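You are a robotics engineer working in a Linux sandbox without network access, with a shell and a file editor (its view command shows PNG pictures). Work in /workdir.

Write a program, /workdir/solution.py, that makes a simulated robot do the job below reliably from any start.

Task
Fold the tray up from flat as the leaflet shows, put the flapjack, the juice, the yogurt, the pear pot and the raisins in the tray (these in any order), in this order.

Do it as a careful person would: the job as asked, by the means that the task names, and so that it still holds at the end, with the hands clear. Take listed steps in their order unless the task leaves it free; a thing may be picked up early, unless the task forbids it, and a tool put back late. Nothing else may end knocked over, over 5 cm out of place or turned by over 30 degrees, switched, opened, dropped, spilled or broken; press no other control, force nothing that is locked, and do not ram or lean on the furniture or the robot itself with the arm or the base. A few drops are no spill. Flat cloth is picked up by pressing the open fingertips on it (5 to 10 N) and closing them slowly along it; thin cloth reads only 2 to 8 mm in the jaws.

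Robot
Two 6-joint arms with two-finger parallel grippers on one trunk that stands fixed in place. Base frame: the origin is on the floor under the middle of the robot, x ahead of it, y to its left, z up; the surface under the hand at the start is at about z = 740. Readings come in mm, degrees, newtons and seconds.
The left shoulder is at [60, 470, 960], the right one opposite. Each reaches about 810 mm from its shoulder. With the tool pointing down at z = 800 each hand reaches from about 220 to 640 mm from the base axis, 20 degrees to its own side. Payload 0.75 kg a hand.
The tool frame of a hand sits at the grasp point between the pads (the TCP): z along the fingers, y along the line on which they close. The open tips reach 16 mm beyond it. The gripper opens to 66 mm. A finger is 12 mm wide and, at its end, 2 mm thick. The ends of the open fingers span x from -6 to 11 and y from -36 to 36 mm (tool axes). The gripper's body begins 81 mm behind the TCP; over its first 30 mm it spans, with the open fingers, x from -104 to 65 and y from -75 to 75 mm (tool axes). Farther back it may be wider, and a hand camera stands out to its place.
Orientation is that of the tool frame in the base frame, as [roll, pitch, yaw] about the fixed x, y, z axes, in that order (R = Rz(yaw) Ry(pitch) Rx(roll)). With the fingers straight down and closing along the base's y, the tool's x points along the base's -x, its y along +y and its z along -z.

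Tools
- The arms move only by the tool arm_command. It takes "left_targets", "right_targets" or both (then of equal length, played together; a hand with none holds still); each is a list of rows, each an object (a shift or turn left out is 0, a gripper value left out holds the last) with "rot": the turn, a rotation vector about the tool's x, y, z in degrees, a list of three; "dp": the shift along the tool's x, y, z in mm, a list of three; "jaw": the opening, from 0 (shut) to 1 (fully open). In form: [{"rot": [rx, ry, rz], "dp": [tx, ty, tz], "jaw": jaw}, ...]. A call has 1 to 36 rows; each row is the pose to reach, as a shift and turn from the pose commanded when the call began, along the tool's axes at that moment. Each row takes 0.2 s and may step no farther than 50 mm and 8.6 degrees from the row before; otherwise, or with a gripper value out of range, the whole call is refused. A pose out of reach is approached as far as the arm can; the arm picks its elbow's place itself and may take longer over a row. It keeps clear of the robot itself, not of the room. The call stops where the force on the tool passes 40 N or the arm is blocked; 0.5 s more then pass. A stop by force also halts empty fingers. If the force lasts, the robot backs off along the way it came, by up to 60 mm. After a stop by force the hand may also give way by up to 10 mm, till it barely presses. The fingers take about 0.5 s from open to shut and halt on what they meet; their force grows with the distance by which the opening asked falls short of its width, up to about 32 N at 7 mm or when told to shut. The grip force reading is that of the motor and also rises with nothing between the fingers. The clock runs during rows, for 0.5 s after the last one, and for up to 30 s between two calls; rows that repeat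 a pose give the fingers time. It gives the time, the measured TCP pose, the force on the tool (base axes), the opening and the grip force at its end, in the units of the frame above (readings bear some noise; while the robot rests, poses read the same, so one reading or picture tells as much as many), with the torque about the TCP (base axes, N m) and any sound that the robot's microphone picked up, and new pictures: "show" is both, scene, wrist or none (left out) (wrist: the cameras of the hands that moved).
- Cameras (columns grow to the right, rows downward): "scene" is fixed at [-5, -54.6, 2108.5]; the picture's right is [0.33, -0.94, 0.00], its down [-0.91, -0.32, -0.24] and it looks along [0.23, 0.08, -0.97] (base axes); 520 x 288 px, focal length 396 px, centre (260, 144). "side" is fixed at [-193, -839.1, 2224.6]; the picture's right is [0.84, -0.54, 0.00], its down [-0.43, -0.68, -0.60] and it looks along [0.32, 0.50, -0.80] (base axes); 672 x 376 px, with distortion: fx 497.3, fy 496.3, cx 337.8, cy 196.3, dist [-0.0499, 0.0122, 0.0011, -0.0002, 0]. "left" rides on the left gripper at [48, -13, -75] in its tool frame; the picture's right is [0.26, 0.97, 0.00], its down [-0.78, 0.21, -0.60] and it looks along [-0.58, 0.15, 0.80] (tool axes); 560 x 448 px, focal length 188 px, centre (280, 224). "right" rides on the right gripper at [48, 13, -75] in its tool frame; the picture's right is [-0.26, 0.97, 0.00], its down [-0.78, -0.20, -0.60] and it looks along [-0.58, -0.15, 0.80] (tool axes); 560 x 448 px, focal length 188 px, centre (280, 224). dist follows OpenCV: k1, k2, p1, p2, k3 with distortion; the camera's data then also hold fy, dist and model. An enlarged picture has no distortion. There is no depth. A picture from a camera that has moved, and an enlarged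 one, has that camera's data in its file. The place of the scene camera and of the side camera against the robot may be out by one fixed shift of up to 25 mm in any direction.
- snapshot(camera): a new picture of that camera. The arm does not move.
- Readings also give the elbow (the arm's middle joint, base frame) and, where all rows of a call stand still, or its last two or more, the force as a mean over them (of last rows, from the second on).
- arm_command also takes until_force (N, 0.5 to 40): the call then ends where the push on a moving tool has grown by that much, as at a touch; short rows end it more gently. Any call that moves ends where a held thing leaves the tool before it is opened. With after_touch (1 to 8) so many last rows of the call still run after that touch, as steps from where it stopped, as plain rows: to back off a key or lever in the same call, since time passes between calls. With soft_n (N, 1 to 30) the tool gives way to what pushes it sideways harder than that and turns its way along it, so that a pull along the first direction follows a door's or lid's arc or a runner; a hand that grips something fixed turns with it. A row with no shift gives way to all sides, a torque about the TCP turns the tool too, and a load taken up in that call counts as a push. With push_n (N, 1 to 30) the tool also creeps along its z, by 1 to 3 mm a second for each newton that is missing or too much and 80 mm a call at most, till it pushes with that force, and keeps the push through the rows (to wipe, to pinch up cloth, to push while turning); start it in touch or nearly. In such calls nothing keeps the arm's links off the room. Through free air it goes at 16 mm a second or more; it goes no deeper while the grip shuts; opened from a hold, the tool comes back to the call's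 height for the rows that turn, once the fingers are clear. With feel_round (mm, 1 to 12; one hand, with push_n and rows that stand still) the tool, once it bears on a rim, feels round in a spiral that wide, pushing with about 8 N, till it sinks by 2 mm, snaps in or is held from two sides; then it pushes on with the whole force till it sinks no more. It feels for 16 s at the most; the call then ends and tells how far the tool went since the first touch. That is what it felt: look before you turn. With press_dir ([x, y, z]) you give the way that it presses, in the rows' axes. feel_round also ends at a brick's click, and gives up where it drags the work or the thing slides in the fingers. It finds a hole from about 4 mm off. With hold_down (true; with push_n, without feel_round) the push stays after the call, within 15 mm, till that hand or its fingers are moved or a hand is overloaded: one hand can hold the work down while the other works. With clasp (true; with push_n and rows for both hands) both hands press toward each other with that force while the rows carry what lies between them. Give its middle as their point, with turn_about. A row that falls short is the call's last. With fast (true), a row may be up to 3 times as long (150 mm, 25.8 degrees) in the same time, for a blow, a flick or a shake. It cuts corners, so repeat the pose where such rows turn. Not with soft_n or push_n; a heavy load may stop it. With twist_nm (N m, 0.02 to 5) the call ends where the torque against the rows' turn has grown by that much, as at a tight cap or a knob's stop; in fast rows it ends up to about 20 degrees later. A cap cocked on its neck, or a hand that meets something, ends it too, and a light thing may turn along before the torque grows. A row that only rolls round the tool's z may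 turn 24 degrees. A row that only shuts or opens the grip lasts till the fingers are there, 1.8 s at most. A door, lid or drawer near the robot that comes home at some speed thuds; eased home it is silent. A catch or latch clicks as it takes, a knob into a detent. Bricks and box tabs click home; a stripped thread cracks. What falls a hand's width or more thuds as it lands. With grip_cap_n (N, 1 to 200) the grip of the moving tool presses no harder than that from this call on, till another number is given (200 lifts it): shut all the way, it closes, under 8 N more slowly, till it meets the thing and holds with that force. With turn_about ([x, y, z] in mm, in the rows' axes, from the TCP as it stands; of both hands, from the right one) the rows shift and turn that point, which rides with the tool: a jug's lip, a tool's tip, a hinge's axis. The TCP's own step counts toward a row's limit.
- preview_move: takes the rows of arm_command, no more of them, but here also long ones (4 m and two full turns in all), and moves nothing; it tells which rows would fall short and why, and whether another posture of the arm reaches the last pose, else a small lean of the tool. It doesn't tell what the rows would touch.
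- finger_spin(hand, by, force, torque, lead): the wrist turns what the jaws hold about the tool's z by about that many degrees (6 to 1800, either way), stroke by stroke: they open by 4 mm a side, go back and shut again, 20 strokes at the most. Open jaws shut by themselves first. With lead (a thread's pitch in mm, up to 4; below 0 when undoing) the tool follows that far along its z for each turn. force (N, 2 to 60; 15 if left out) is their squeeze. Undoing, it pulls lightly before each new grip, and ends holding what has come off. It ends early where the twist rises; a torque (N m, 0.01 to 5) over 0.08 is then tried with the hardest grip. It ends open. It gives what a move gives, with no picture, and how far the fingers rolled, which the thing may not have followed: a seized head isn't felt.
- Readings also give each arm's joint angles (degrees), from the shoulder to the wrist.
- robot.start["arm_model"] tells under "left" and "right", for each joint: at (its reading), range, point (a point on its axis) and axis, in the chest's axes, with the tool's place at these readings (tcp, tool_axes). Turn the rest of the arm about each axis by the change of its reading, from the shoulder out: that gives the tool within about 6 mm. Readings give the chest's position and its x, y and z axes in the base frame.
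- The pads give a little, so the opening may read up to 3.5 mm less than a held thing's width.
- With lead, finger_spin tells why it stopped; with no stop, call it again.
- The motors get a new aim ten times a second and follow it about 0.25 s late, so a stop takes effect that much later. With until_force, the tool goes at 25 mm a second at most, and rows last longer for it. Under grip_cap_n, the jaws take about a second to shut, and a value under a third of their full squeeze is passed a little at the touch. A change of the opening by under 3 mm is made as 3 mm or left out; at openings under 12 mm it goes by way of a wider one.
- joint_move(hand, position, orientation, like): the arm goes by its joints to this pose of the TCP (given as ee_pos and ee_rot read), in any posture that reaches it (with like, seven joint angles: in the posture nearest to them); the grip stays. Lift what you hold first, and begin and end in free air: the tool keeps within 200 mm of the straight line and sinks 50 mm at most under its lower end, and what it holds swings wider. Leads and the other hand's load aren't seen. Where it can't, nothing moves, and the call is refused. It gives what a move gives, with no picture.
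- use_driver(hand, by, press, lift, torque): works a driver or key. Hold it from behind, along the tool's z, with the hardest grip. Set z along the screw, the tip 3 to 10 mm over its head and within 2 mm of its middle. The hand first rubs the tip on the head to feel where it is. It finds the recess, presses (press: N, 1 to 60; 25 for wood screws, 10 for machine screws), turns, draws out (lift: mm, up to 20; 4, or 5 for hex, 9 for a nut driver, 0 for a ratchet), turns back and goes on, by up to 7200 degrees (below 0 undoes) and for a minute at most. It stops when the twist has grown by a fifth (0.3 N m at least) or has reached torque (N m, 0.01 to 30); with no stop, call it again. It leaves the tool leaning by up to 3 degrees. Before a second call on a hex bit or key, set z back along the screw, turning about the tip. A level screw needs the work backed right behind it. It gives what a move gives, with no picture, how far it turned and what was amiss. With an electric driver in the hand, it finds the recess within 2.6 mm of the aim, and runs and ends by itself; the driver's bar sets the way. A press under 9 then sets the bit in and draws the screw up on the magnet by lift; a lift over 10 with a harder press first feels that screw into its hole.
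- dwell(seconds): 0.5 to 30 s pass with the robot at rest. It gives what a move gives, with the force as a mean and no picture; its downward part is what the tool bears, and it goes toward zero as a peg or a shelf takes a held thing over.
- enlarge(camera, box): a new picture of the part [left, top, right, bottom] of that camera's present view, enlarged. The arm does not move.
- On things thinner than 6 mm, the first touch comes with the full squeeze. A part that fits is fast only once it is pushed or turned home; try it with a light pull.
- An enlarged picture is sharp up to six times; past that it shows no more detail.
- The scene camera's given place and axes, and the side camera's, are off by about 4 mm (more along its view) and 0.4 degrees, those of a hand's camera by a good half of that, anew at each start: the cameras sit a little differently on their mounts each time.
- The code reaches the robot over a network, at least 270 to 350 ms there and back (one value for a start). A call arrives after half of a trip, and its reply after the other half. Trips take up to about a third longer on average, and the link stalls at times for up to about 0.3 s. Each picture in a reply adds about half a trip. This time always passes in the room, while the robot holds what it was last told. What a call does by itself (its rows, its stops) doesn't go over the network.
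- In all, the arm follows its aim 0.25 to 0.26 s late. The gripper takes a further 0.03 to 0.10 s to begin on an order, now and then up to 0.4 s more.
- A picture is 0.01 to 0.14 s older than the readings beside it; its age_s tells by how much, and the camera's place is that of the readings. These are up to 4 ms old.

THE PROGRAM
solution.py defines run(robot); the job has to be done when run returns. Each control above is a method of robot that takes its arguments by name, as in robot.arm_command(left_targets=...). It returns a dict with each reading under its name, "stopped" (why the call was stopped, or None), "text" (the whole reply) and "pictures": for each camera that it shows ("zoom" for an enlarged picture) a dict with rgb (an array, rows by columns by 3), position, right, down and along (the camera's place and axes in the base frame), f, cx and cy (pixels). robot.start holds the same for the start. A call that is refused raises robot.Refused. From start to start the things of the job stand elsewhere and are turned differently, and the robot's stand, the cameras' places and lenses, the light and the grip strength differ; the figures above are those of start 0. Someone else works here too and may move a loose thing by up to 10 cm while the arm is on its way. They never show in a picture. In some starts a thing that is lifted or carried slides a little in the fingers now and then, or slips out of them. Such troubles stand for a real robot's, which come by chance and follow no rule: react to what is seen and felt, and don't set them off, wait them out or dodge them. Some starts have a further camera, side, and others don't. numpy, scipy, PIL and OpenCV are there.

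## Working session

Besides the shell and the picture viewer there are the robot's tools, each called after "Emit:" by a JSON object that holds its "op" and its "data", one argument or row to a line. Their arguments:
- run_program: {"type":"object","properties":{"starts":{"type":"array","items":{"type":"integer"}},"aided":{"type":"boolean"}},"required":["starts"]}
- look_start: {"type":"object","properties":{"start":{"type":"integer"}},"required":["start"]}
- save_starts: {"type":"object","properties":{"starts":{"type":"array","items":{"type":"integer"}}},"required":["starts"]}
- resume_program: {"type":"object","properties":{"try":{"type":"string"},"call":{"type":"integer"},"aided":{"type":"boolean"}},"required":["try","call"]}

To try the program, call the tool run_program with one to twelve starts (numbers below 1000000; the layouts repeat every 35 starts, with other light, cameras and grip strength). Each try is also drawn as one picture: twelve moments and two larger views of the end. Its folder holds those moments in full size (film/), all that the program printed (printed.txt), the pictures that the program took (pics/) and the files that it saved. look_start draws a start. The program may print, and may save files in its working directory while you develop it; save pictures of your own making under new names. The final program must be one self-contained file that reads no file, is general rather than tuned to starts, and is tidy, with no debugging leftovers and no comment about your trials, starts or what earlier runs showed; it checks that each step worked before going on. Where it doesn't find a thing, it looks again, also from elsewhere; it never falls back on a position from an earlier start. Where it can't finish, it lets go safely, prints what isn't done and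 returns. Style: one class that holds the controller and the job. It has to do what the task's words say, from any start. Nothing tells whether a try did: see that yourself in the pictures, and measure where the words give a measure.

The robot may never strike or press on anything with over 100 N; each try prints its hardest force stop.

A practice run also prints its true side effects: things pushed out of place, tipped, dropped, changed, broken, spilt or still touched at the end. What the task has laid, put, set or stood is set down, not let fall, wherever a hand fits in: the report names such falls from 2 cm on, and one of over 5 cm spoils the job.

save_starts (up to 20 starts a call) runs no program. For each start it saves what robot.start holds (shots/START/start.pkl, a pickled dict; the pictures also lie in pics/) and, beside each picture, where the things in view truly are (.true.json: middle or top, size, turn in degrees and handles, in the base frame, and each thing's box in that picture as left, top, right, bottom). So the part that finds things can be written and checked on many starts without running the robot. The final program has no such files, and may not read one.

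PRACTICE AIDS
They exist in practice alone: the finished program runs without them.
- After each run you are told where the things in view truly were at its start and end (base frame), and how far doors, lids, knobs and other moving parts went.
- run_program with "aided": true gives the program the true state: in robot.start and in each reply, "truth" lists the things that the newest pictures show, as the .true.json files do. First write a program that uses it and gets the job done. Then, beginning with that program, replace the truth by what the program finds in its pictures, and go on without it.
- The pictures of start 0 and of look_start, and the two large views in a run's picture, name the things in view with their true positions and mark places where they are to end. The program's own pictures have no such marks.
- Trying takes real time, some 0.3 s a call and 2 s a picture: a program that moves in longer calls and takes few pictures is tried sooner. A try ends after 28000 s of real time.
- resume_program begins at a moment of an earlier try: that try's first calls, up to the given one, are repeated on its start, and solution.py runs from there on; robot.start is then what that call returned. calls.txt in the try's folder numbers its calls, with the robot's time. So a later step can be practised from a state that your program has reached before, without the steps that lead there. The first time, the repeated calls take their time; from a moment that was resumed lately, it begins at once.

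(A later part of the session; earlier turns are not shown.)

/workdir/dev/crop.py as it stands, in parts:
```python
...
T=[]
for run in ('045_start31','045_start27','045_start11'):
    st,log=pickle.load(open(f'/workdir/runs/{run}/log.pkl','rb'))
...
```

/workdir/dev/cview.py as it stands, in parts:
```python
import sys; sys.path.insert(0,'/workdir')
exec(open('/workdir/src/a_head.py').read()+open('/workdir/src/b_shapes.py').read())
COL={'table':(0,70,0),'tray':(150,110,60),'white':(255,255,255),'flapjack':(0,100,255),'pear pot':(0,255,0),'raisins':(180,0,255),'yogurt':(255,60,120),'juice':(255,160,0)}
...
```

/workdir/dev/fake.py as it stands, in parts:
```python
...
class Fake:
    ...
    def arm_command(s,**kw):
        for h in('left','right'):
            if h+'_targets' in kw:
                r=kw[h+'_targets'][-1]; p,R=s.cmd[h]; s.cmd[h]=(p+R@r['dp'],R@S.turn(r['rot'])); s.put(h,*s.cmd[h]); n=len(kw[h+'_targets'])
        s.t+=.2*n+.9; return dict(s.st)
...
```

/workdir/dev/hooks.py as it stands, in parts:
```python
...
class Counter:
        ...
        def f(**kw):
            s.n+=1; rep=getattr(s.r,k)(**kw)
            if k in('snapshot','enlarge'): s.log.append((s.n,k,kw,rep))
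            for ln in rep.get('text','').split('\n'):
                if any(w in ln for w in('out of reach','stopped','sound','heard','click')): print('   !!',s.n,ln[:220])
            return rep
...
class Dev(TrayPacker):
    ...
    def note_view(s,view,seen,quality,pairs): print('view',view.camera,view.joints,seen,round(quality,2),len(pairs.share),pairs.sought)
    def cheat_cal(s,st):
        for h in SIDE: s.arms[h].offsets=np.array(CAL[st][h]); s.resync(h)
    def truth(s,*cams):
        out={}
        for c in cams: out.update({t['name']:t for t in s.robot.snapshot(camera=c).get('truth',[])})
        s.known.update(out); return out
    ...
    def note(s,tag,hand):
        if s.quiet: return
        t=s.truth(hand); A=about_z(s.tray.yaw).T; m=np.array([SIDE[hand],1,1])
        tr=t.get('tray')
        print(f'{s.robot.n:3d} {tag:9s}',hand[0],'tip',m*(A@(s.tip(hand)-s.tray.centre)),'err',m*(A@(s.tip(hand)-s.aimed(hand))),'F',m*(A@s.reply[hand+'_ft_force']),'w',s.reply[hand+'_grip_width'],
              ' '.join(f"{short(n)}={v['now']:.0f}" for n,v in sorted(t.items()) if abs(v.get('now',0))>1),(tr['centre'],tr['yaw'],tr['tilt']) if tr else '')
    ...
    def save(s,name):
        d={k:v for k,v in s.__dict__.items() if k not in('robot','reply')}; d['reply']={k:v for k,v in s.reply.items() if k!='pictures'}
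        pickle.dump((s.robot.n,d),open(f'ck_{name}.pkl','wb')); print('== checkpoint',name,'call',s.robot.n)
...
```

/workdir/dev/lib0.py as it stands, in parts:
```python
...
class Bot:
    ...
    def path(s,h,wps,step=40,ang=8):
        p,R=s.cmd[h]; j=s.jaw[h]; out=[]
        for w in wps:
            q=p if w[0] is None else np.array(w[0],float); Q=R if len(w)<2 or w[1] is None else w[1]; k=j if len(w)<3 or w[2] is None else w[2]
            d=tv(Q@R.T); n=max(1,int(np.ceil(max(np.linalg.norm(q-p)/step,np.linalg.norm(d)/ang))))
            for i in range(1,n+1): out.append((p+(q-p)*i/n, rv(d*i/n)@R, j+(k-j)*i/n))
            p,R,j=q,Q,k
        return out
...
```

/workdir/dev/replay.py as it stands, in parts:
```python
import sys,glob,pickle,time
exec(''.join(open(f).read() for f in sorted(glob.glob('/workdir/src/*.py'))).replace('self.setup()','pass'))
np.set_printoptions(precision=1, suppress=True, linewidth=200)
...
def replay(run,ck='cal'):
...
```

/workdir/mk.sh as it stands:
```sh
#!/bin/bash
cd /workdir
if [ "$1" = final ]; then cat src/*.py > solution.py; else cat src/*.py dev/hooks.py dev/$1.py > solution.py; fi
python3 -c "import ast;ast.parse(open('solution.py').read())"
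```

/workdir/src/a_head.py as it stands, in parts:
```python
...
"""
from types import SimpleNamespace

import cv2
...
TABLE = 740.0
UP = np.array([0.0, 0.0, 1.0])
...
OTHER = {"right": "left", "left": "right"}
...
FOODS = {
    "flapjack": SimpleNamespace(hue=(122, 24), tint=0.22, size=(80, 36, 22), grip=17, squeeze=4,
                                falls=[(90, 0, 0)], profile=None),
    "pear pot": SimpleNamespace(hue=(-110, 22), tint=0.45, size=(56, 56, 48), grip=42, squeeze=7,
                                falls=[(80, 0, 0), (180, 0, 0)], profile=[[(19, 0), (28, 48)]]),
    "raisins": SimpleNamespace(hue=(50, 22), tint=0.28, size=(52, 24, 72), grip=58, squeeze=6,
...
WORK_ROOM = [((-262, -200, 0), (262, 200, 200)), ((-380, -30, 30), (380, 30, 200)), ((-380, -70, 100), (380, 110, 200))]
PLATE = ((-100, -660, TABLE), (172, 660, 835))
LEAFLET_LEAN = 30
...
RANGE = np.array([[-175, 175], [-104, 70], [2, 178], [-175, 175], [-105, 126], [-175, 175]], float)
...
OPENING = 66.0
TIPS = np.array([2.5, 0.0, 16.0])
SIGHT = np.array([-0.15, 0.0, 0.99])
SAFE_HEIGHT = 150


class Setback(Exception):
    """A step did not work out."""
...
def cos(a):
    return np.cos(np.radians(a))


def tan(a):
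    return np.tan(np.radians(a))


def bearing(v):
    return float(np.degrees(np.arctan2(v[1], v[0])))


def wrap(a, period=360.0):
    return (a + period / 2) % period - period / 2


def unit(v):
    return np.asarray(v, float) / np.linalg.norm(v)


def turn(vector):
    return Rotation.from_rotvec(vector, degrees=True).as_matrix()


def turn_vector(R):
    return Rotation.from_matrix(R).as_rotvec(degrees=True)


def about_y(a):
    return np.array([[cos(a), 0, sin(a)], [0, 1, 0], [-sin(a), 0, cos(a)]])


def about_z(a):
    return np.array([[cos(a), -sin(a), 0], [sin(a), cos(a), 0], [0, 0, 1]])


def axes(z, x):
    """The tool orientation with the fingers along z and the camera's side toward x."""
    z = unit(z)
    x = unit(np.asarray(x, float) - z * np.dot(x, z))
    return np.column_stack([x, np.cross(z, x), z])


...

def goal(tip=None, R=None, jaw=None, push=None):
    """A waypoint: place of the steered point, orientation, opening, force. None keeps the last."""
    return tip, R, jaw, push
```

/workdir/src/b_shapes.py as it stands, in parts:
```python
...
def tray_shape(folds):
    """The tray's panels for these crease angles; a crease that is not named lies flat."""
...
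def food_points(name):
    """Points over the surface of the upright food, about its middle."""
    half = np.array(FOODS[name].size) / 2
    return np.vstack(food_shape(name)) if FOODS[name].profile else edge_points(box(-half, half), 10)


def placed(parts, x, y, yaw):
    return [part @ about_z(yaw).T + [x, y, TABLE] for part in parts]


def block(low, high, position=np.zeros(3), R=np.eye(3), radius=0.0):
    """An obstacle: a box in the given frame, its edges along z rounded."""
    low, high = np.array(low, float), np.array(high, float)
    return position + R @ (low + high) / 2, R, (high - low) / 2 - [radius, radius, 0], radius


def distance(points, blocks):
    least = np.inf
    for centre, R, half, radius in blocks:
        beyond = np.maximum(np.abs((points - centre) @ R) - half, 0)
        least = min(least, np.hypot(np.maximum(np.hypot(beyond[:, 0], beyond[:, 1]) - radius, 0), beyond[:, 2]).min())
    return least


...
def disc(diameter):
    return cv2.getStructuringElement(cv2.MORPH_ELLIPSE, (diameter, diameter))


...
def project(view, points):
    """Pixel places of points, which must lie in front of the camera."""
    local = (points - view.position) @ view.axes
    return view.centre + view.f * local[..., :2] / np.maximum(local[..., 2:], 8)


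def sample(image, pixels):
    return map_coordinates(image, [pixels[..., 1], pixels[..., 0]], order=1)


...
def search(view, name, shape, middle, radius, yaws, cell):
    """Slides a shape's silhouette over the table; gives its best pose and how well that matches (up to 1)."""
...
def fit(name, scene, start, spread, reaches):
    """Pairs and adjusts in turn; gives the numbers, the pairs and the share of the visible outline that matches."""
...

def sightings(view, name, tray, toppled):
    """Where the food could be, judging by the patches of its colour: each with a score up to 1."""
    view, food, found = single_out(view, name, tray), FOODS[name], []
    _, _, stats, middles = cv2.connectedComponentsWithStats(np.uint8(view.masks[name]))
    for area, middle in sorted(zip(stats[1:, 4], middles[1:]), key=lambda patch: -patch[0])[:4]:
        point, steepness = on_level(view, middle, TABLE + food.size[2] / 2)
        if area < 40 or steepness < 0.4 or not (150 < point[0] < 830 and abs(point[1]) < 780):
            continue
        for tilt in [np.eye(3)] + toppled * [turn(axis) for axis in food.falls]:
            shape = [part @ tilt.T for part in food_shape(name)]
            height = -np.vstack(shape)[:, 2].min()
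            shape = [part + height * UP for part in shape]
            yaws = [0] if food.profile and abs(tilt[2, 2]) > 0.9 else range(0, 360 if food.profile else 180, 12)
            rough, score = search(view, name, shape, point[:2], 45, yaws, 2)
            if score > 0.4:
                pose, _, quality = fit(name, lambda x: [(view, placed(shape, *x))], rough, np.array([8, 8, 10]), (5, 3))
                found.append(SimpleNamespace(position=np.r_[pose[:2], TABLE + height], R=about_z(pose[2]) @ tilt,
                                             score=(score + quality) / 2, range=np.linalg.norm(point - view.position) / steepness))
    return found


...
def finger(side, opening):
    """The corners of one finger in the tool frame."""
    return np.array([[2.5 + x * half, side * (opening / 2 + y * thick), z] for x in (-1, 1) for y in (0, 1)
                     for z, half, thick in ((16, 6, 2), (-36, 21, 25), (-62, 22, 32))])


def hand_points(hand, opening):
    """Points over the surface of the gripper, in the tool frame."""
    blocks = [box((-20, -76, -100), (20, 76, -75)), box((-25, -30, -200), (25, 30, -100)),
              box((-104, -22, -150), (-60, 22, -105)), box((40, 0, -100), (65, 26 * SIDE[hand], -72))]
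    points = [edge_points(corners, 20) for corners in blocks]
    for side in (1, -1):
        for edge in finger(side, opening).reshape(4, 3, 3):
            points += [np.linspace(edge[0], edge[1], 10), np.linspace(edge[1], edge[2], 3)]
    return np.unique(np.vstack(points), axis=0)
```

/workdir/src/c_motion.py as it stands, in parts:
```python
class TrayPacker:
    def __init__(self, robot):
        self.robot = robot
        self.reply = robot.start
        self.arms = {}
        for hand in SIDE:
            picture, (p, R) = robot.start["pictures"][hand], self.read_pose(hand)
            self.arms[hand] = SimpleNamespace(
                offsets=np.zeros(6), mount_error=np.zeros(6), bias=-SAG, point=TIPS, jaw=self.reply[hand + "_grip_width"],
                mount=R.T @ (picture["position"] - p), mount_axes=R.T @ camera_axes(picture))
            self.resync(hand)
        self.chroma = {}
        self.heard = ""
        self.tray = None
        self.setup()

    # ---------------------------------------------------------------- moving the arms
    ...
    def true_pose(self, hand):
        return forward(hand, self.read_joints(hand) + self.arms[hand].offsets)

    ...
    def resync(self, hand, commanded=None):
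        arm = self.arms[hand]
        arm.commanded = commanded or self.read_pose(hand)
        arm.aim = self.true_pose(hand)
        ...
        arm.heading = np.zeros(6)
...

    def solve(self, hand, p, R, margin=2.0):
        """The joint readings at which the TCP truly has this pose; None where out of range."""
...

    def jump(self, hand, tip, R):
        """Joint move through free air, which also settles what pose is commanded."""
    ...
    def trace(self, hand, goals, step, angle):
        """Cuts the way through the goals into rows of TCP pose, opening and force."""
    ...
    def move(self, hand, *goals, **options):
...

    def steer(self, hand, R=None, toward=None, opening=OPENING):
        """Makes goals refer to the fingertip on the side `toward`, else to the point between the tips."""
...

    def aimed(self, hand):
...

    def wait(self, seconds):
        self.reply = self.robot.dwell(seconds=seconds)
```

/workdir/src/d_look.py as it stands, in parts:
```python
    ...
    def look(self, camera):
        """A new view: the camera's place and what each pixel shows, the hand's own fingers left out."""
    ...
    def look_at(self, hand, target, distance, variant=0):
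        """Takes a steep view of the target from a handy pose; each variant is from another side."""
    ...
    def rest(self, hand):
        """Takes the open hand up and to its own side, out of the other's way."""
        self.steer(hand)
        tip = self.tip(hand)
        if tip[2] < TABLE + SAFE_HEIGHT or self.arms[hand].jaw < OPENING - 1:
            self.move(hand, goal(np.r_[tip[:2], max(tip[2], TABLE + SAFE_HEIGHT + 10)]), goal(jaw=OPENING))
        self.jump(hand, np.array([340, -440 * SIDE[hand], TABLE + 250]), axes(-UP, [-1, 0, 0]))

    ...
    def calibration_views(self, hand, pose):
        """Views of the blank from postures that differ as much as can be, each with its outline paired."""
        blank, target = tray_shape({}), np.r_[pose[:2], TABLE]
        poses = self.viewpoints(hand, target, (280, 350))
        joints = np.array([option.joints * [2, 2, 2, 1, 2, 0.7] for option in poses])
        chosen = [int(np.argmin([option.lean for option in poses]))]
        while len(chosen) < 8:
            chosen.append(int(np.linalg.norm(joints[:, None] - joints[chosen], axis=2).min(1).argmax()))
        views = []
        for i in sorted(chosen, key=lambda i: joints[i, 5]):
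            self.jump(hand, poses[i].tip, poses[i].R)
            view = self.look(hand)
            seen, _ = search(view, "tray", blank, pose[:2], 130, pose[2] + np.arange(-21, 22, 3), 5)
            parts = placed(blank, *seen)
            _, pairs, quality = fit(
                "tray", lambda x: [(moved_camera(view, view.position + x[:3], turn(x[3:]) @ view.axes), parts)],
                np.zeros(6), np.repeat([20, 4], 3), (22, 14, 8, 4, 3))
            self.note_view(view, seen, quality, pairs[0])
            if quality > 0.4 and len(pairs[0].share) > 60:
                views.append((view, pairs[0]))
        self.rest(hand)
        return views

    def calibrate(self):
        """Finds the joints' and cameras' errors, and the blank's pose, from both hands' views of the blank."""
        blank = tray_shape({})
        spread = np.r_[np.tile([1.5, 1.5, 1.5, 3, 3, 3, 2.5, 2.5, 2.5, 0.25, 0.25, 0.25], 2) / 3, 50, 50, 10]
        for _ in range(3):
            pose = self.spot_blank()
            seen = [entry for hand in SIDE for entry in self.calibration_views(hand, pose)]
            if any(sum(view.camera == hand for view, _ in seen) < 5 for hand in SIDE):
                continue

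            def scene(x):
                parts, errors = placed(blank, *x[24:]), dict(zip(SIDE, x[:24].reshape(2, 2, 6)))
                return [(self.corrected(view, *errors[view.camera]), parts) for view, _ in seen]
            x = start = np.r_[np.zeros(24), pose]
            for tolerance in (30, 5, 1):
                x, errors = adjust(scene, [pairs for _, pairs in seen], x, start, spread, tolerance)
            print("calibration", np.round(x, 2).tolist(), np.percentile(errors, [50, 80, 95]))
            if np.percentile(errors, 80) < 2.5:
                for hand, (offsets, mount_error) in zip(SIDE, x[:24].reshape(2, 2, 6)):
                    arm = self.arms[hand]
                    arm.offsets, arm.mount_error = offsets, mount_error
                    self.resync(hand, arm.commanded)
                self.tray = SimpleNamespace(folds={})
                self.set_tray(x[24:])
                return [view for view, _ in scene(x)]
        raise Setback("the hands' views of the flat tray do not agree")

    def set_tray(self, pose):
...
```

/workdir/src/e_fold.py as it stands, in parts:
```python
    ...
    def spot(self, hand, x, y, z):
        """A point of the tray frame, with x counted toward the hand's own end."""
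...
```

```bash
cd /workdir && python3 - <<'EOF'
p='src/a_head.py'; s=open(p).read()
s=s.replace("from types import SimpleNamespace\n","from functools import lru_cache\nfrom types import SimpleNamespace\n")
s=s.replace("SAFE_HEIGHT = 150\n","SAFE_HEIGHT = 160\n")
s=s.replace('''PLATE = ((-100''','''WALLS = [((-114, s * 77 - 2, 0), (114, s * 77 + 2, 57)) for s in (1, -1)] + \\
        [((s * 110 - 5, -79, 0), (s * 110 + 5, 79, 57)) for s in (1, -1)]
PLATE = ((-100''')
open(p,'w').write(s)
p='src/b_shapes.py'; s=open(p).read()
s=s.replace("def hand_points(","@lru_cache(None)\ndef hand_points(")
open(p,'w').write(s)
p='src/c_motion.py'; s=open(p).read()
s=s.replace("        self.tray = None\n","        self.tray = None\n        self.foods = {}\n")
s=s.replace('''    def wait(self''','''    def grip(self, hand, opening, force=200):
        """Moves only the fingers and gives the width at which they come to rest."""
        self.reply = self.robot.arm_command(**{hand + "_targets": [{"jaw": opening / OPENING}] * 3}, grip_cap_n=force)
        self.arms[hand].jaw = opening
        if self.reply["stopped"]:
            for each in SIDE:
                self.resync(each)
        return self.reply[hand + "_grip_width"]

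    def wait(self''')
open(p,'w').write(s)
p='src/d_look.py'; s=open(p).read()
s=s.replace('''            self.note_view(view, seen, quality, pairs[0])
''','').replace('''            print("calibration", np.round(x, 2).tolist(), np.percentile(errors, [50, 80, 95]))
''','')
s=s.rstrip('\n')+'''

    def tray_parts(self):
        return placed(tray_shape(self.tray.folds), *self.tray.centre[:2], self.tray.yaw)

    def map_table(self, views):
        """Notes where the table is bare, and how far back it is open along each line of y."""
        cells = np.dstack([*np.meshgrid(np.arange(0, 900, 5), np.arange(-800, 800, 5)), np.full((320, 180), TABLE)])
        seen = sum((sample(view.masks["table"], project(view, cells)) > 0.7) * ((cells - view.position) @ view.axes[:, 2] > 50)
                   for view in views)
        bare = cv2.morphologyEx(np.uint8(seen > 0), cv2.MORPH_OPEN, disc(3))
        room = 5 * cv2.distanceTransform(bare, cv2.DIST_L2, 5)
        self.bare = cells[::4, ::4][room[::4, ::4] > 50]
        self.back = np.c_[np.maximum((cells[..., 0] * bare).max(1), 520), cells[:, 0, 1]][::2]

    def recognise(self, name, views):
        """Takes the food's pose from the best sighting in these views; tells whether there was a good one."""
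        found = [seen for view in views for seen in sightings(view, name, self.tray_parts()) if seen.score > 0.65]
        if found:
            self.foods[name] = max(found, key=lambda seen: seen.score - seen.range / 3000 + 0.08 * (seen.R[2, 2] > 0.9))
        return bool(found)

    def survey(self, names, views=(), least=0):
        """Looks over the table, from at least so many places, until these foods are found."""
        missing = [name for name in names if not self.recognise(name, views)]
        views = list(views)
        stations = [(hand, np.array([x, -y * SIDE[hand], TABLE]), variant) for variant in (0, 1)
                    for pair in (((430, 300), (430, 540)), ((280, 400), (280, 120)), ((560, 330), (520, 60)))
                    for hand in SIDE for x, y in pair]
        for i, (hand, target, variant) in enumerate(stations):
            if i >= least and not missing:
                break
            self.use(hand)
            views.append(self.look_at(hand, target, 340, variant))
            missing = [name for name in missing if not self.recognise(name, views[-1:])]
        for name in missing:
            self.foods.pop(name, None)
        return views

    def use(self, hand):
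        """Clears the way for one hand by sending the other to rest."""
        if np.linalg.norm(self.tip(OTHER[hand]) - rest_place(OTHER[hand])) > 40:
            self.rest(OTHER[hand])
'''
s=s.replace("self.jump(hand, np.array([340, -440 * SIDE[hand], TABLE + 250]), axes(-UP, [-1, 0, 0]))","self.jump(hand, rest_place(hand), axes(-UP, [-1, 0, 0]))")
open(p,'w').write(s)
p='src/a_head.py'; s=open(p).read()
s=s.replace('''def goal(tip''','''def rest_place(hand):
    return np.array([340, -440 * SIDE[hand], TABLE + 250])


def goal(tip''')
open(p,'w').write(s)
p='src/b_shapes.py'; s=open(p).read()
s=s.replace("def sightings(view, name, tray, toppled):","def sightings(view, name, tray):").replace("toppled * [turn","[turn")
open(p,'w').write(s)
EOF
cat > src/f_foods.py <<'EOF'

    # ---------------------------------------------------------------- handling the foods

    def obstacles(self, held):
        blocks = [block(*PLATE)]
        for name, food in self.foods.items():
            if name != held:
                half = np.array(FOODS[name].size) / 2
                blocks.append(block(-half, half, food.position, food.R, half[0] if FOODS[name].profile else 0))
        if self.tray.folds:
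            blocks += [block(*wall, self.tray.centre, about_z(self.tray.yaw)) for wall in WALLS]
        return blocks

    def clearance(self, points, blocks):
        """The least distance of the points from the blocks and from the leaflet, which leans back."""
        ahead = points[:, 0] - tan(LEAFLET_LEAN) * (points[:, 2] - TABLE)
        far = ahead > self.back[:, 0].min() - 30
        gaps = np.hypot(np.maximum(self.back[:, 0] - ahead[far, None], 0) * cos(LEAFLET_LEAN), self.back[:, 1] - points[far, 1:2])
        return min(distance(points, blocks), gaps.min(initial=30) - 5)

    def strain(self, hand, p, R, opening, blocks, margin):
        """What speaks against this pose of the hand, as a cost; infinite if it is unusable."""
        q = self.solve(hand, p, R, margin=5)
        if q is None or q[4] < 12 or q[2] < 25 or self.solve(hand, p + 70 * UP, R) is None:
            return np.inf
        points = p + hand_points(hand, opening) @ R.T
        gap = self.clearance(points, blocks)
        if gap < 2.5 or points[hand_points(hand, opening)[:, 2] < -60, 2].min() < TABLE + 20:
            return np.inf
        return 4 * max(margin - gap, 0) + 0.5 * max(55 - q[2], 0) + 0.5 * max(15 - np.abs(q[:, None] - RANGE).min(), 0)

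    def pick_pose(self, name, grasp):
        """The TCP pose of a grasp on the food as it lies now, the fingertips just clear of the ground."""
        food = self.foods[name]
        R, p = food.R @ grasp.R, food.position + grasp.height * food.R[:, 2]
        lowest = (p + finger(1, OPENING)[::3] @ R.T)[:, 2].min()
        return p + max(self.ground(food.position) + 3 - lowest, 0) * UP, R

    def ground(self, point):
        """The height of the table, or of the tray's floor, under the point."""
        x, y, _ = (point - self.tray.centre) @ about_z(self.tray.yaw)
        return TABLE + 2.8 * (abs(x) < 105 and abs(y) < 75)

    def grasps(self, name):
        """The best grasp, in the food's own frame, for each hand, lean and width."""
        kind, food, blocks, best = FOODS[name], self.foods[name], self.obstacles(name), {}
        height = kind.grip - kind.size[2] / 2
        for hand in SIDE:
            for heading in range(0, 360, 15 if kind.profile else 90):
                for lean in range(-50, 51, 10):
                    width = kind.size[heading % 180 == 0]
                    grasp = SimpleNamespace(hand=hand, width=width, opening=min(width + 24, OPENING),
                                            R=about_z(heading) @ axes(-UP, [-1, 0, 0]) @ about_y(lean),
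                                            height=height if food.R[2, 2] > 0.9 else min(height, 8))
                    p, R = self.pick_pose(name, grasp)
                    if width < OPENING - 8 and R[2, 2] < -cos(55) and abs(R[2, 1]) < 0.1:
                        grasp.cost = (self.strain(hand, p, R, grasp.opening, blocks, 16) + 0.5 * abs(lean)
                                      + 0.8 * (width - kind.size[1]) + 0.03 * abs(p[1] + 470 * SIDE[hand]))
                        if grasp.cost < best.get((hand, lean, width), (np.inf,))[0]:
                            best[hand, lean, width] = grasp.cost, grasp
        return [grasp for _, grasp in best.values()]

    def route(self, name, grasp, middle, spin):
        """TCP poses that take the held food level from its place to `middle`, upright and turned by `spin`."""
        food, (p, R) = self.foods[name], self.pick_pose(name, grasp)
        righting = np.cross(food.R[:, 2], UP)
        righting = righting / (np.linalg.norm(righting) + 1e-9) * np.degrees(np.arccos(np.clip(food.R[2, 2], -1, 1)))
        steps = max(np.linalg.norm(middle - food.position) / 25, abs(spin) / 15, np.linalg.norm(righting) / 15)
        poses = []
        for u in np.linspace(0, 1, int(steps) + 2):
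            turned = about_z(u * spin) @ turn(u * righting)
            poses.append((food.position + u * (middle - food.position) + turned @ (p - food.position), turned @ R))
        return poses

    def least_lift(self, name, grasp, poses, blocks):
        """The lowest lift at which hand and food pass clear all along these poses; None if there is none."""
        food, (p, R) = self.foods[name], poses[0]
        load = np.vstack([hand_points(grasp.hand, grasp.width), (food.position + food_points(name) @ food.R.T - p) @ R])
        for lift in range(25, 130, 10):
            swept = np.vstack([p + lift * UP + load @ R.T for p, R in poses])
            if swept[:, 2].min() > TABLE + 18 and self.clearance(swept, blocks) > 14:
                joints = [self.solve(grasp.hand, p + lift * UP, R, margin=4) for p, R in poses]
                if all(q is not None and q[4] > 8 for q in joints) and np.abs(np.diff(joints, axis=0)).max() < 40:
                    return lift
                break
        return None

    def plan(self, name, spots):
        """The cheapest way to take the food to one of the spots, each a cost, a place and the allowed yaws."""
        kind, food, blocks = FOODS[name], self.foods[name], self.obstacles(name)
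        options, best = [], SimpleNamespace(cost=np.inf)
        for grasp in self.grasps(name):
            upright = self.route(name, grasp, food.position, 0)[-1]
            yaw = bearing((upright[1] @ grasp.R.T)[:, 0])
            for cost, place, yaws in spots:
                spins = np.arange(-270, 271, 15) if kind.profile or not yaws else \
                    [wrap(wanted - yaw, 180) + half for wanted in yaws for half in (-180, 0, 180)]
                options += [(grasp.cost + cost + 0.05 * abs(spin), grasp, upright, place, spin) for spin in spins]
        for cost, grasp, (p, R), place, spin in sorted(options, key=lambda option: option[0])[:12000]:
            if cost >= best.cost:
                break
            middle = np.r_[place[:2], self.ground(place) + kind.size[2] / 2]
            p, R = middle + about_z(spin) @ (p - food.position), about_z(spin) @ R
            cost += self.strain(grasp.hand, p, R, min(grasp.width + 10, OPENING), blocks, 10)
            if cost < best.cost:
                gap = distance(middle + food_points(name) @ (R @ grasp.R.T).T, blocks)
                cost += 4 * max(10 - gap, 0) if gap > 3 else np.inf
            if cost < best.cost:
                lift = self.least_lift(name, grasp, self.route(name, grasp, middle, spin), blocks)
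                if lift:
                    best = SimpleNamespace(cost=cost, grasp=grasp, middle=middle, spin=spin, lift=lift)
        if best.cost == np.inf:
            raise Setback(f"there is no safe way to move the {name}")
        return best

    def still_there(self, name, hand):
        """Looks at the food again and tells whether it is where the plan has it."""
        before = self.foods[name]
        if not self.recognise(name, [self.look(hand)]):
            self.rest(hand)
            self.survey([name])
            if name not in self.foods:
                raise Setback(f"the {name} is not in sight")
            return False
        now = self.foods[name]
        if FOODS[name].profile and now.R[:, 2] @ before.R[:, 2] > 0.999:
            now.R = before.R
        elif not FOODS[name].profile and np.trace(now.R @ before.R.T) < 1:
            now.R = about_z(180) @ now.R
        return np.linalg.norm(now.position - before.position) < 10 and np.linalg.norm(turn_vector(now.R @ before.R.T)) < 8

    def approach(self, name, spots):
        """Brings a hand just above the food, following it if it has been moved; gives the plan."""
        for _ in range(6):
            plan = self.plan(name, spots)
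            hand, food = plan.grasp.hand, self.foods[name]
            p, R = self.pick_pose(name, plan.grasp)
            tip, top = p + R @ TIPS, (food.position + food_points(name) @ food.R.T)[:, 2].max()
            self.use(hand)
            self.rise(hand)
            self.jump(hand, self.above(hand, tip, R), R)
            if self.still_there(name, hand):
                self.move(hand, goal(self.above(hand, tip, R), R), goal(np.r_[tip[:2], top + 22]), free=True)
                if self.still_there(name, hand):
                    return plan
            self.rise(hand)
        raise Setback(f"the {name} does not stay in one place")

    def above(self, hand, tip, R):
        """The place at a safe height over the tip, drawn toward the shoulder if the arm is too short there."""
        inward = unit(np.r_[60 - tip[0], -470 * SIDE[hand] - tip[1], 0])
        places = [np.r_[tip[:2], TABLE + SAFE_HEIGHT] + back * inward for back in range(0, 100, 10)]
        return next((place for place in places if self.solve(hand, place - R @ TIPS, R) is not None), places[0])

    def rise(self, hand):
        """Takes the empty hand straight up to a safe height and opens it."""
        self.steer(hand)
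        tip, R = self.aimed(hand), self.arms[hand].aim[1]
        if tip[2] < TABLE + SAFE_HEIGHT - 15:
            self.move(hand, goal(push=np.zeros(3)), goal(tip + min(60, TABLE + SAFE_HEIGHT - tip[2]) * UP), goal(self.above(hand, tip, R)))
        if self.arms[hand].jaw < OPENING:
            self.grip(hand, OPENING)

    def carry(self, name, spots):
        """Picks the food up and sets it down upright on one of the spots."""
        plan = self.approach(name, spots)
        grasp, hand = plan.grasp, plan.grasp.hand
        tips = [(p + R @ TIPS, R) for p, R in self.route(name, grasp, plan.middle, plan.spin)]
        (pick, R), place = tips[0], tips[-1][0]
        self.note_plan(name, plan)
        self.move(hand, goal(np.r_[pick[:2], self.aimed(hand)[2] - 14], R, grasp.opening), free=True, step=10)
        self.note("over", hand)
        self.move(hand, goal(pick), step=12)
        self.note("around", hand)
        width = self.grip(hand, 0, FOODS[name].squeeze)
        self.note("held", hand)
        try:
            if not grasp.width - 7 < width < grasp.width + 4:
                raise Setback(f"the {name} is not squarely between the fingers")
            place = place + (self.tip(hand)[2] - pick[2]) * UP
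            self.move(hand, goal(pick + 10 * UP), *(goal(tip + plan.lift * UP, R) for tip, R in tips), free=True, step=20)
            self.move(hand, goal(place + 12 * UP), free=True, step=15)
            self.note("low", hand)
            self.move(hand, goal(place - 1.5 * UP), step=4)
            self.note("down", hand)
            self.foods[name].position, self.foods[name].R = plan.middle, tips[-1][1] @ grasp.R.T
        finally:
            self.grip(hand, min(grasp.width + 10, OPENING))
            self.rise(hand)
        self.still_there(name, hand)
        self.note_food(name, hand)

    def in_the_way(self, name, position, room):
        half = np.array(FOODS[name].size) / 2
        return distance(np.array([[*position[:2], TABLE + 2 * half[2]], [*position[:2], TABLE]]), room) - np.hypot(*half[:2]) < 10

    def clear_room(self, room):
        """Moves every food that stands in these blocks to a bare place nearby, the tallest first."""
        for name in 2 * list(FOODS)[::-1]:
            if name in self.foods and self.in_the_way(name, self.foods[name].position, room):
                others = self.obstacles(name)
                spots = sorted(((0.04 * np.linalg.norm(place - self.foods[name].position) + 0.3 * max(100 - distance(place[None], others), 0), place, None)
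                                for place in self.bare if place[0] < 540 and not self.in_the_way(name, place, room)), key=lambda spot: spot[0])
                self.carry(name, spots[:60:2])
EOF
cat > src/g_job.py <<'EOF'

    # ---------------------------------------------------------------- the job

    def working_pose(self):
        """Where both hands can work on the tray, between the robot's base plate and the leaflet."""
        leaflet = self.back[np.abs(self.back[:, 1] + 45) < 230, 0].min()
        return np.array([np.clip(leaflet - 172, 380, 398), -45, -90])

    def work_room(self, pose):
        return [block(*corners, np.r_[pose[:2], TABLE], about_z(pose[2])) for corners in WORK_ROOM]

    def slide_room(self, pose):
        """What the blank sweeps on its way to this pose."""
        return [block((-x, -y, 0), (x, y, 200), np.r_[on_way[:2], TABLE], about_z(on_way[2]))
                for on_way in np.linspace(np.r_[self.tray.centre[:2], self.tray.yaw], pose, 8) for x, y in ((186, 133), (231, 81))]

    def find_blank(self, hand):
        """Measures the flat blank's pose anew."""
        blank = tray_shape({})
        for variant in (0, 1, 1):
            view = self.look_at(hand, self.tray.centre, 330, variant)
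            rough, _ = search(view, "tray", blank, self.tray.centre[:2], 130, self.tray.yaw + np.arange(-48, 49, 3), 5)
            pose, _, quality = fit("tray", lambda x: [(view, placed(blank, *x))], rough, np.array([20, 20, 5]), (14, 8, 4, 3))
            if quality > 0.5:
                return self.set_tray(pose)
        raise Setback("the flat tray is not where it was")

    def slide_blank(self, pose):
        """Presses both fingertips on the blank's floor and slides it to the pose."""
        hand, start = "right", np.r_[self.tray.centre[:2], self.tray.yaw]
        R = about_z((start[2] - pose[2]) / 2) @ axes([0, tan(25), -1], [0, 1, 0])
        touch = self.tray.centre + about_z((start[2] - pose[2]) / 2) @ [0, -45, 2.8]
        self.steer(hand)
        self.jump(hand, self.above(hand, touch, R), R)
        self.move(hand, goal(touch + 60 * UP, R, OPENING), goal(touch + 12 * UP), free=True)
        self.move(hand, goal(touch + 2 * UP), goal(push=-14 * UP), step=3)
        self.note("pressed", hand)
        way = [goal(np.r_[on_way[:2], TABLE] + about_z(on_way[2] - start[2]) @ (touch - self.tray.centre), about_z(on_way[2] - start[2]) @ R)
               for on_way in np.linspace(start, pose, 6)[1:]]
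        self.move(hand, *way, step=10, angle=3)
        self.note("slid", hand)
        self.rise(hand)
        self.set_tray(pose)
        self.find_blank(hand)
EOF
python3 - <<'EOF'
p='/workdir/src/d_look.py'; s=open(p).read()
a=s.index('        self.steer(hand)\n        tip = self.tip(hand)'); b=s.index('        self.jump(hand, rest_place')
s=s[:a]+'        self.rise(hand)\n'+s[b:]
open(p,'w').write(s)
p='/workdir/dev/hooks.py'; s=open(p).read()
s=s.replace("    def cheat_cal(","""    def note_plan(s,name,plan):
        g=plan.grasp; print('PLAN',name,g.hand,'w',g.width,'lean',round(np.degrees(np.arccos(-g.R[2,2]))),'gcost',round(g.cost),'cost',round(plan.cost),'from',s.foods[name].position,'to',plan.middle,'spin',round(plan.spin),'lift',plan.lift,'t',s.reply['t'])
    def note_food(s,name,hand):
        t=s.truth(hand).get(name,{}) if not s.quiet else {}; f=s.foods[name]; print('  seen',name,f.position,round(bearing(f.R[:,0])),round(f.R[2,2],1),round(f.score,2),'true',t.get('centre'),t.get('yaw'),t.get('tilt'))
    def cheat_cal(""")
s=s.replace("""        if s.quiet: return
        t=s.truth(hand);""","""        if s.quiet: return
        if tag in('over','around','held','low','down') and sys._getframe(1).f_code.co_name=='carry':
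            R=s.true_pose(hand)[1]; e=s.tip(hand)-s.aimed(hand); return print(f'{s.robot.n:3d} {tag:7s} err',e,'y',round(e@R[:,1],1),'z',round(s.tip(hand)[2]-TABLE,1),'w',s.reply[hand+'_grip_width'],s.reply[hand+'_finger_force'])
        t=s.truth(hand);""")
open(p,'w').write(s)
EOF
cat > /tmp/t8.py <<'EOF'
exec(open('/workdir/dev/replay.py').read())
sys.path.insert(0,'/workdir'); import os; os.chdir('/workdir')
from tools_truth import truth
j,V,T=replay('045_start27'); j.map_table(V[:22]); print(j.back[35:125:3,0],len(j.bare),j.working_pose())
bare=np.array([[x,y,TABLE] for x in range(240,700,20) for y in range(-640,600,20)])
for h in SIDE: j.arms[h].offsets*=0
for i in map(int,sys.argv[1:] or range(35)):
    d=truth(i); j.foods={n:SimpleNamespace(position=np.array(d[n]['centre']),R=about_z(d[n]['yaw'])) for n in FOODS if n in d}; j.tray.folds={}; j.set_tray(np.r_[d['tray']['centre'][:2],d['tray']['yaw']])
    j.bare=bare; j.back[:,0]=np.where(np.abs(j.back[:,1])<210,max(600,max([f.position[0]+50 for f in j.foods.values() if abs(f.position[1])<230]+[0])),850); pose=j.working_pose(); out=[]; t0=time.time()
    def carry(name,spots):
        try: p=j.plan(name,spots)
        except Setback: out.append(f'{name[:4]} FAIL'); return
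        g=p.grasp; out.append(f"{name[:4]} {g.hand[0]}{np.degrees(np.arccos(-g.R[2,2])):.0f} w{g.width} c{g.cost:.0f}/{p.cost:.0f} ({p.middle[0]:.0f},{p.middle[1]:.0f})s{p.spin:.0f} l{p.lift}")
        j.foods[name]=SimpleNamespace(position=p.middle,R=about_z(p.spin)@j.foods[name].R)
    j.carry=carry; j.clear_room(j.work_room(pose)+j.slide_room(pose))
    print(i,' | '.join(out),f'{time.time()-t0:.1f}s')
EOF
python3 /tmp/t8.py
```

```text
[840. 840. 835. 645. 640. 640. 640. 640. 640. 635. 635. 635. 630. 630. 630. 630. 635. 740. 850. 780. 805. 835. 855. 855. 855. 855. 865. 865. 685. 685.] 887 [398. -45. -90.]
0 juic l0 w38 c4/7 (280,360)s0 l25 | yogu r0 w42 c4/6 (280,-360)s0 l25 | rais l0 w24 c6/9 (520,360)s0 l25 | pear r0 w56 c5/6 (500,-360)s0 l25 | flap r20 w36 c40/54 (520,-500)s0 l65 1.0s
1 juic l0 w38 c5/12 (320,380)s0 l25 | pear r0 w56 c4/6 (300,-360)s0 l25 | flap r0 w36 c1/3 (440,-480)s0 l25 0.6s
2 juic l0 w38 c6/10 (280,280)s0 l25 | yogu r0 w42 c4/11 (380,-480)s0 l25 | rais l10 w52 c37/48 (360,380)s0 l125 | flap r0 w36 c5/8 (520,-380)s0 l25 0.7s
3 rais l0 w24 c31/38 (520,380)s0 l65 | pear r0 w56 c3/5 (480,-380)s0 l25 | flap r0 w36 c7/17 (520,-500)s0 l25 0.6s
4 juic l0 w38 c5/8 (360,380)s0 l25 | pear r0 w56 c5/8 (480,-360)s0 l25 | flap r0 w36 c5/9 (300,-380)s0 l25 0.6s
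5 juic l0 w38 c4/8 (520,380)s0 l25 | yogu r0 w42 c7/15 (260,-360)s0 l25 | rais l0 w24 c4/5 (380,380)s0 l25 | pear r0 w56 c6/14 (520,-440)s0 l25 | flap r0 w36 c2/6 (380,-480)s0 l25 1.0s
6 juic l0 w38 c3/5 (400,380)s0 l25 | pear r0 w56 c4/7 (480,-360)s0 l25 | flap r20 w36 c17/27 (520,-480)s0 l65 0.6s
7 juic l0 w38 c14/30 (360,380)s0 l25 | yogu r0 w42 c4/13 (340,-520)s0 l25 0.5s
8 juic l0 w38 c8/12 (280,260)s0 l25 | yogu r10 w42 c11/19 (520,-480)s0 l45 | rais l0 w24 c5/8 (480,380)s0 l25 | pear r0 w56 c4/7 (480,-360)s0 l25 0.8s
9 juic l0 w38 c9/13 (280,260)s0 l25 | yogu r0 w42 c4/7 (280,-380)s0 l25 | rais l0 w24 c6/10 (520,360)s0 l25 | pear r0 w56 c1/3 (420,-480)s0 l25 | flap r0 w36 c4/7 (520,-380)s0 l25 1.0s
10 juic l0 w38 c6/12 (480,380)s0 l25 | rais l0 w24 c6/9 (300,280)s0 l25 | pear r0 w56 c1/5 (440,-480)s0 l25 0.6s
11 juic l0 w38 c7/14 (420,380)s0 l25 | yogu r0 w42 c3/4 (280,-380)s0 l25 | rais l0 w24 c8/10 (300,260)s0 l25 | flap r0 w36 c4/7 (500,-380)s0 l25 0.7s
12 juic l0 w38 c4/6 (460,380)s0 l25 | yogu r30 w42 c34/52 (280,-360)s0 l25 | rais l0 w24 c4/5 (300,340)s0 l25 | pear r0 w56 c6/12 (480,-420)s0 l25 | flap r0 w36 c6/16 (360,-480)s0 l65 1.0s
13 juic l0 w38 c6/11 (280,260)s0 l25 | yogu r10 w42 c11/19 (520,-480)s0 l25 | rais l30 w24 c25/34 (520,360)s0 l25 | pear r0 w56 c12/27 (280,-400)s0 l25 | flap r0 w36 c3/8 (380,-480)s0 l25 1.0s
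14 juic l0 w38 c6/11 (400,380)s0 l25 | yogu r0 w42 c3/9 (400,-480)s0 l25 | rais l0 w24 c7/10 (300,260)s0 l25 | pear r0 w56 c4/13 (300,-360)s0 l25 0.8s
15 juic l0 w38 c6/10 (400,380)s0 l25 | rais l50 w24 c70/75 (280,260)s0 l105 | pear r0 w56 c1/3 (380,-480)s0 l25 | flap r0 w36 c10/19 (520,-380)s0 l25 0.7s
16 juic l0 w38 c5/8 (480,380)s0 l25 | yogu r30 w42 c25/40 (520,-480)s0 l25 | rais l10 w52 c41/53 (300,260)s0 l25 | pear r0 w56 c3/4 (300,-400)s0 l25 0.8s
17 juic l0 w38 c7/12 (460,380)s0 l25 | yogu r0 w42 c2/5 (420,-480)s0 l25 | rais l20 w24 c17/20 (280,260)s0 l25 | pear r0 w56 c5/7 (300,-360)s0 l25 0.8s
18 juic l0 w38 c8/14 (480,380)s0 l25 | rais l30 w52 c51/64 (300,260)s0 l25 | pear r0 w56 c7/13 (520,-360)s0 l25 | flap r0 w36 c1/2 (300,-420)s0 l25 0.8s
19 juic l0 w38 c6/8 (280,280)s0 l25 | yogu r20 w42 c19/35 (360,-480)s0 l35 | rais l0 w24 c11/22 (360,380)s0 l125 | flap r0 w36 c4/7 (280,-380)s0 l25 0.8s
20 juic l0 w38 c4/6 (280,340)s0 l25 | yogu r0 w42 c6/10 (280,-360)s0 l25 | rais l0 w24 c5/7 (520,360)s0 l25 | flap r30 w36 c24/36 (520,-480)s0 l65 0.7s
21 juic l0 w38 c5/10 (360,380)s0 l25 | rais l0 w24 c4/6 (520,360)s0 l25 | pear r0 w56 c3/7 (480,-460)s0 l25 0.6s
22 juic l0 w38 c5/7 (280,300)s0 l25 | yogu r10 w42 c14/26 (520,-520)s0 l25 | rais r20 w24 c25/41 (400,-480)s0 l45 0.6s
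23 juic l0 w38 c5/10 (480,380)s0 l25 | yogu r0 w42 c3/6 (280,-380)s0 l25 | rais l0 w24 c5/7 (300,300)s0 l25 0.6s
24 juic l0 w38 c8/12 (280,260)s0 l25 | yogu r0 w42 c4/12 (480,-480)s0 l25 | rais l0 w24 c11/23 (340,380)s0 l125 0.6s
25 juic l0 w38 c8/16 (440,380)s0 l25 | rais l0 w24 c7/10 (300,260)s0 l25 | pear r0 w56 c0/1 (380,-480)s0 l25 | flap r0 w36 c1/11 (440,-620)s0 l105 0.8s
26 juic l0 w38 c4/7 (280,340)s0 l25 | yogu r0 w42 c5/13 (340,-480)s0 l25 | rais l0 w24 c5/9 (520,360)s0 l25 | flap r0 w36 c2/4 (500,-400)s0 l25 0.8s
27 juic l0 w48 c17/26 (280,380)s0 l25 | rais l0 w24 c6/11 (400,380)s0 l25 | pear r0 w56 c0/6 (500,-520)s0 l25 0.6s
28 juic l0 w38 c10/15 (280,260)s0 l25 | rais l0 w24 c7/12 (400,380)s0 l25 | flap r0 w36 c1/4 (360,-480)s0 l25 0.5s
29 pear r0 w56 c5/9 (300,-360)s0 l25 0.2s
30 juic l0 w38 c7/9 (280,260)s0 l25 | yogu r0 w42 c2/6 (360,-480)s0 l25 | rais l0 w24 c9/18 (400,380)s0 l25 | pear r0 w56 c3/4 (280,-380)s0 l25 | flap r0 w36 c4/5 (520,-380)s0 l25 1.0s
31 juic l0 w38 c4/7 (420,380)s0 l25 | rais l0 w24 c6/9 (300,260)s0 l25 | pear r0 w56 c4/5 (300,-360)s0 l25 | flap r0 w36 c1/1 (480,-440)s0 l25 0.8s
32 juic l0 w38 c7/12 (280,260)s0 l25 | yogu r0 w42 c3/13 (320,-540)s-30 l65 | rais l30 w52 c52/66 (520,360)s0 l25 | pear r0 w56 c2/3 (300,-420)s0 l25 1.0s
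33 juic l0 w38 c6/10 (520,380)s0 l25 | yogu r0 w42 c6/11 (280,-360)s0 l25 | rais l0 w24 c6/10 (300,300)s0 l25 | pear r10 w56 c17/29 (520,-460)s0 l45 | flap r0 w36 c5/13 (380,-480)s0 l25 1.0s
34 yogu r0 w42 c3/9 (500,-480)s0 l25 | rais l0 w24 c6/12 (420,380)s0 l25 | pear r0 w56 c6/16 (380,-480)s0 l45 | flap r0 w36 c4/8 (300,-380)s0 l25 0.8s
```

```bash
cd /workdir && python3 - <<'EOF'
p='src/f_foods.py'; s=open(p).read()
s=s.replace('''                if lift:
                    best = SimpleNamespace(cost=cost, grasp''','''                if lift and cost + 0.12 * (lift - 25) < best.cost:
                    best = SimpleNamespace(cost=cost + 0.12 * (lift - 25), grasp''').replace("grasp=grasp, middle=middle, spin=spin, lift=lift)","grasp=grasp, middle=middle, spin=spin, lift=lift)")
open(p,'w').write(s)
EOF
cat > dev/g2.py <<'EOF'
def exp(j):
    for h in SIDE: j.rest(h)
    views=j.survey(FOODS,j.calibrate(),4); j.map_table(views); pose=j.working_pose()
    print('tray',j.tray,j.truth('scene').get('tray'),'pose',pose,'views',len(views),'t',j.reply['t']); j.save('survey')
    j.clear_room(j.work_room(pose)+j.slide_room(pose)); j.save('clear'); j.use('right')
    for k in range(3):
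        j.slide_blank(pose); t=j.truth('right').get('tray',{}); print('slid',j.tray.centre,j.tray.yaw,t.get('centre'),t.get('yaw'),'t',j.reply['t'])
        if np.all(np.abs(np.r_[j.tray.centre[:2],j.tray.yaw]-pose)<[5,10,2.5]): break
    j.rest('right'); j.save('slid')
EOF
./mk.sh g2
```

```text
(no output)
```

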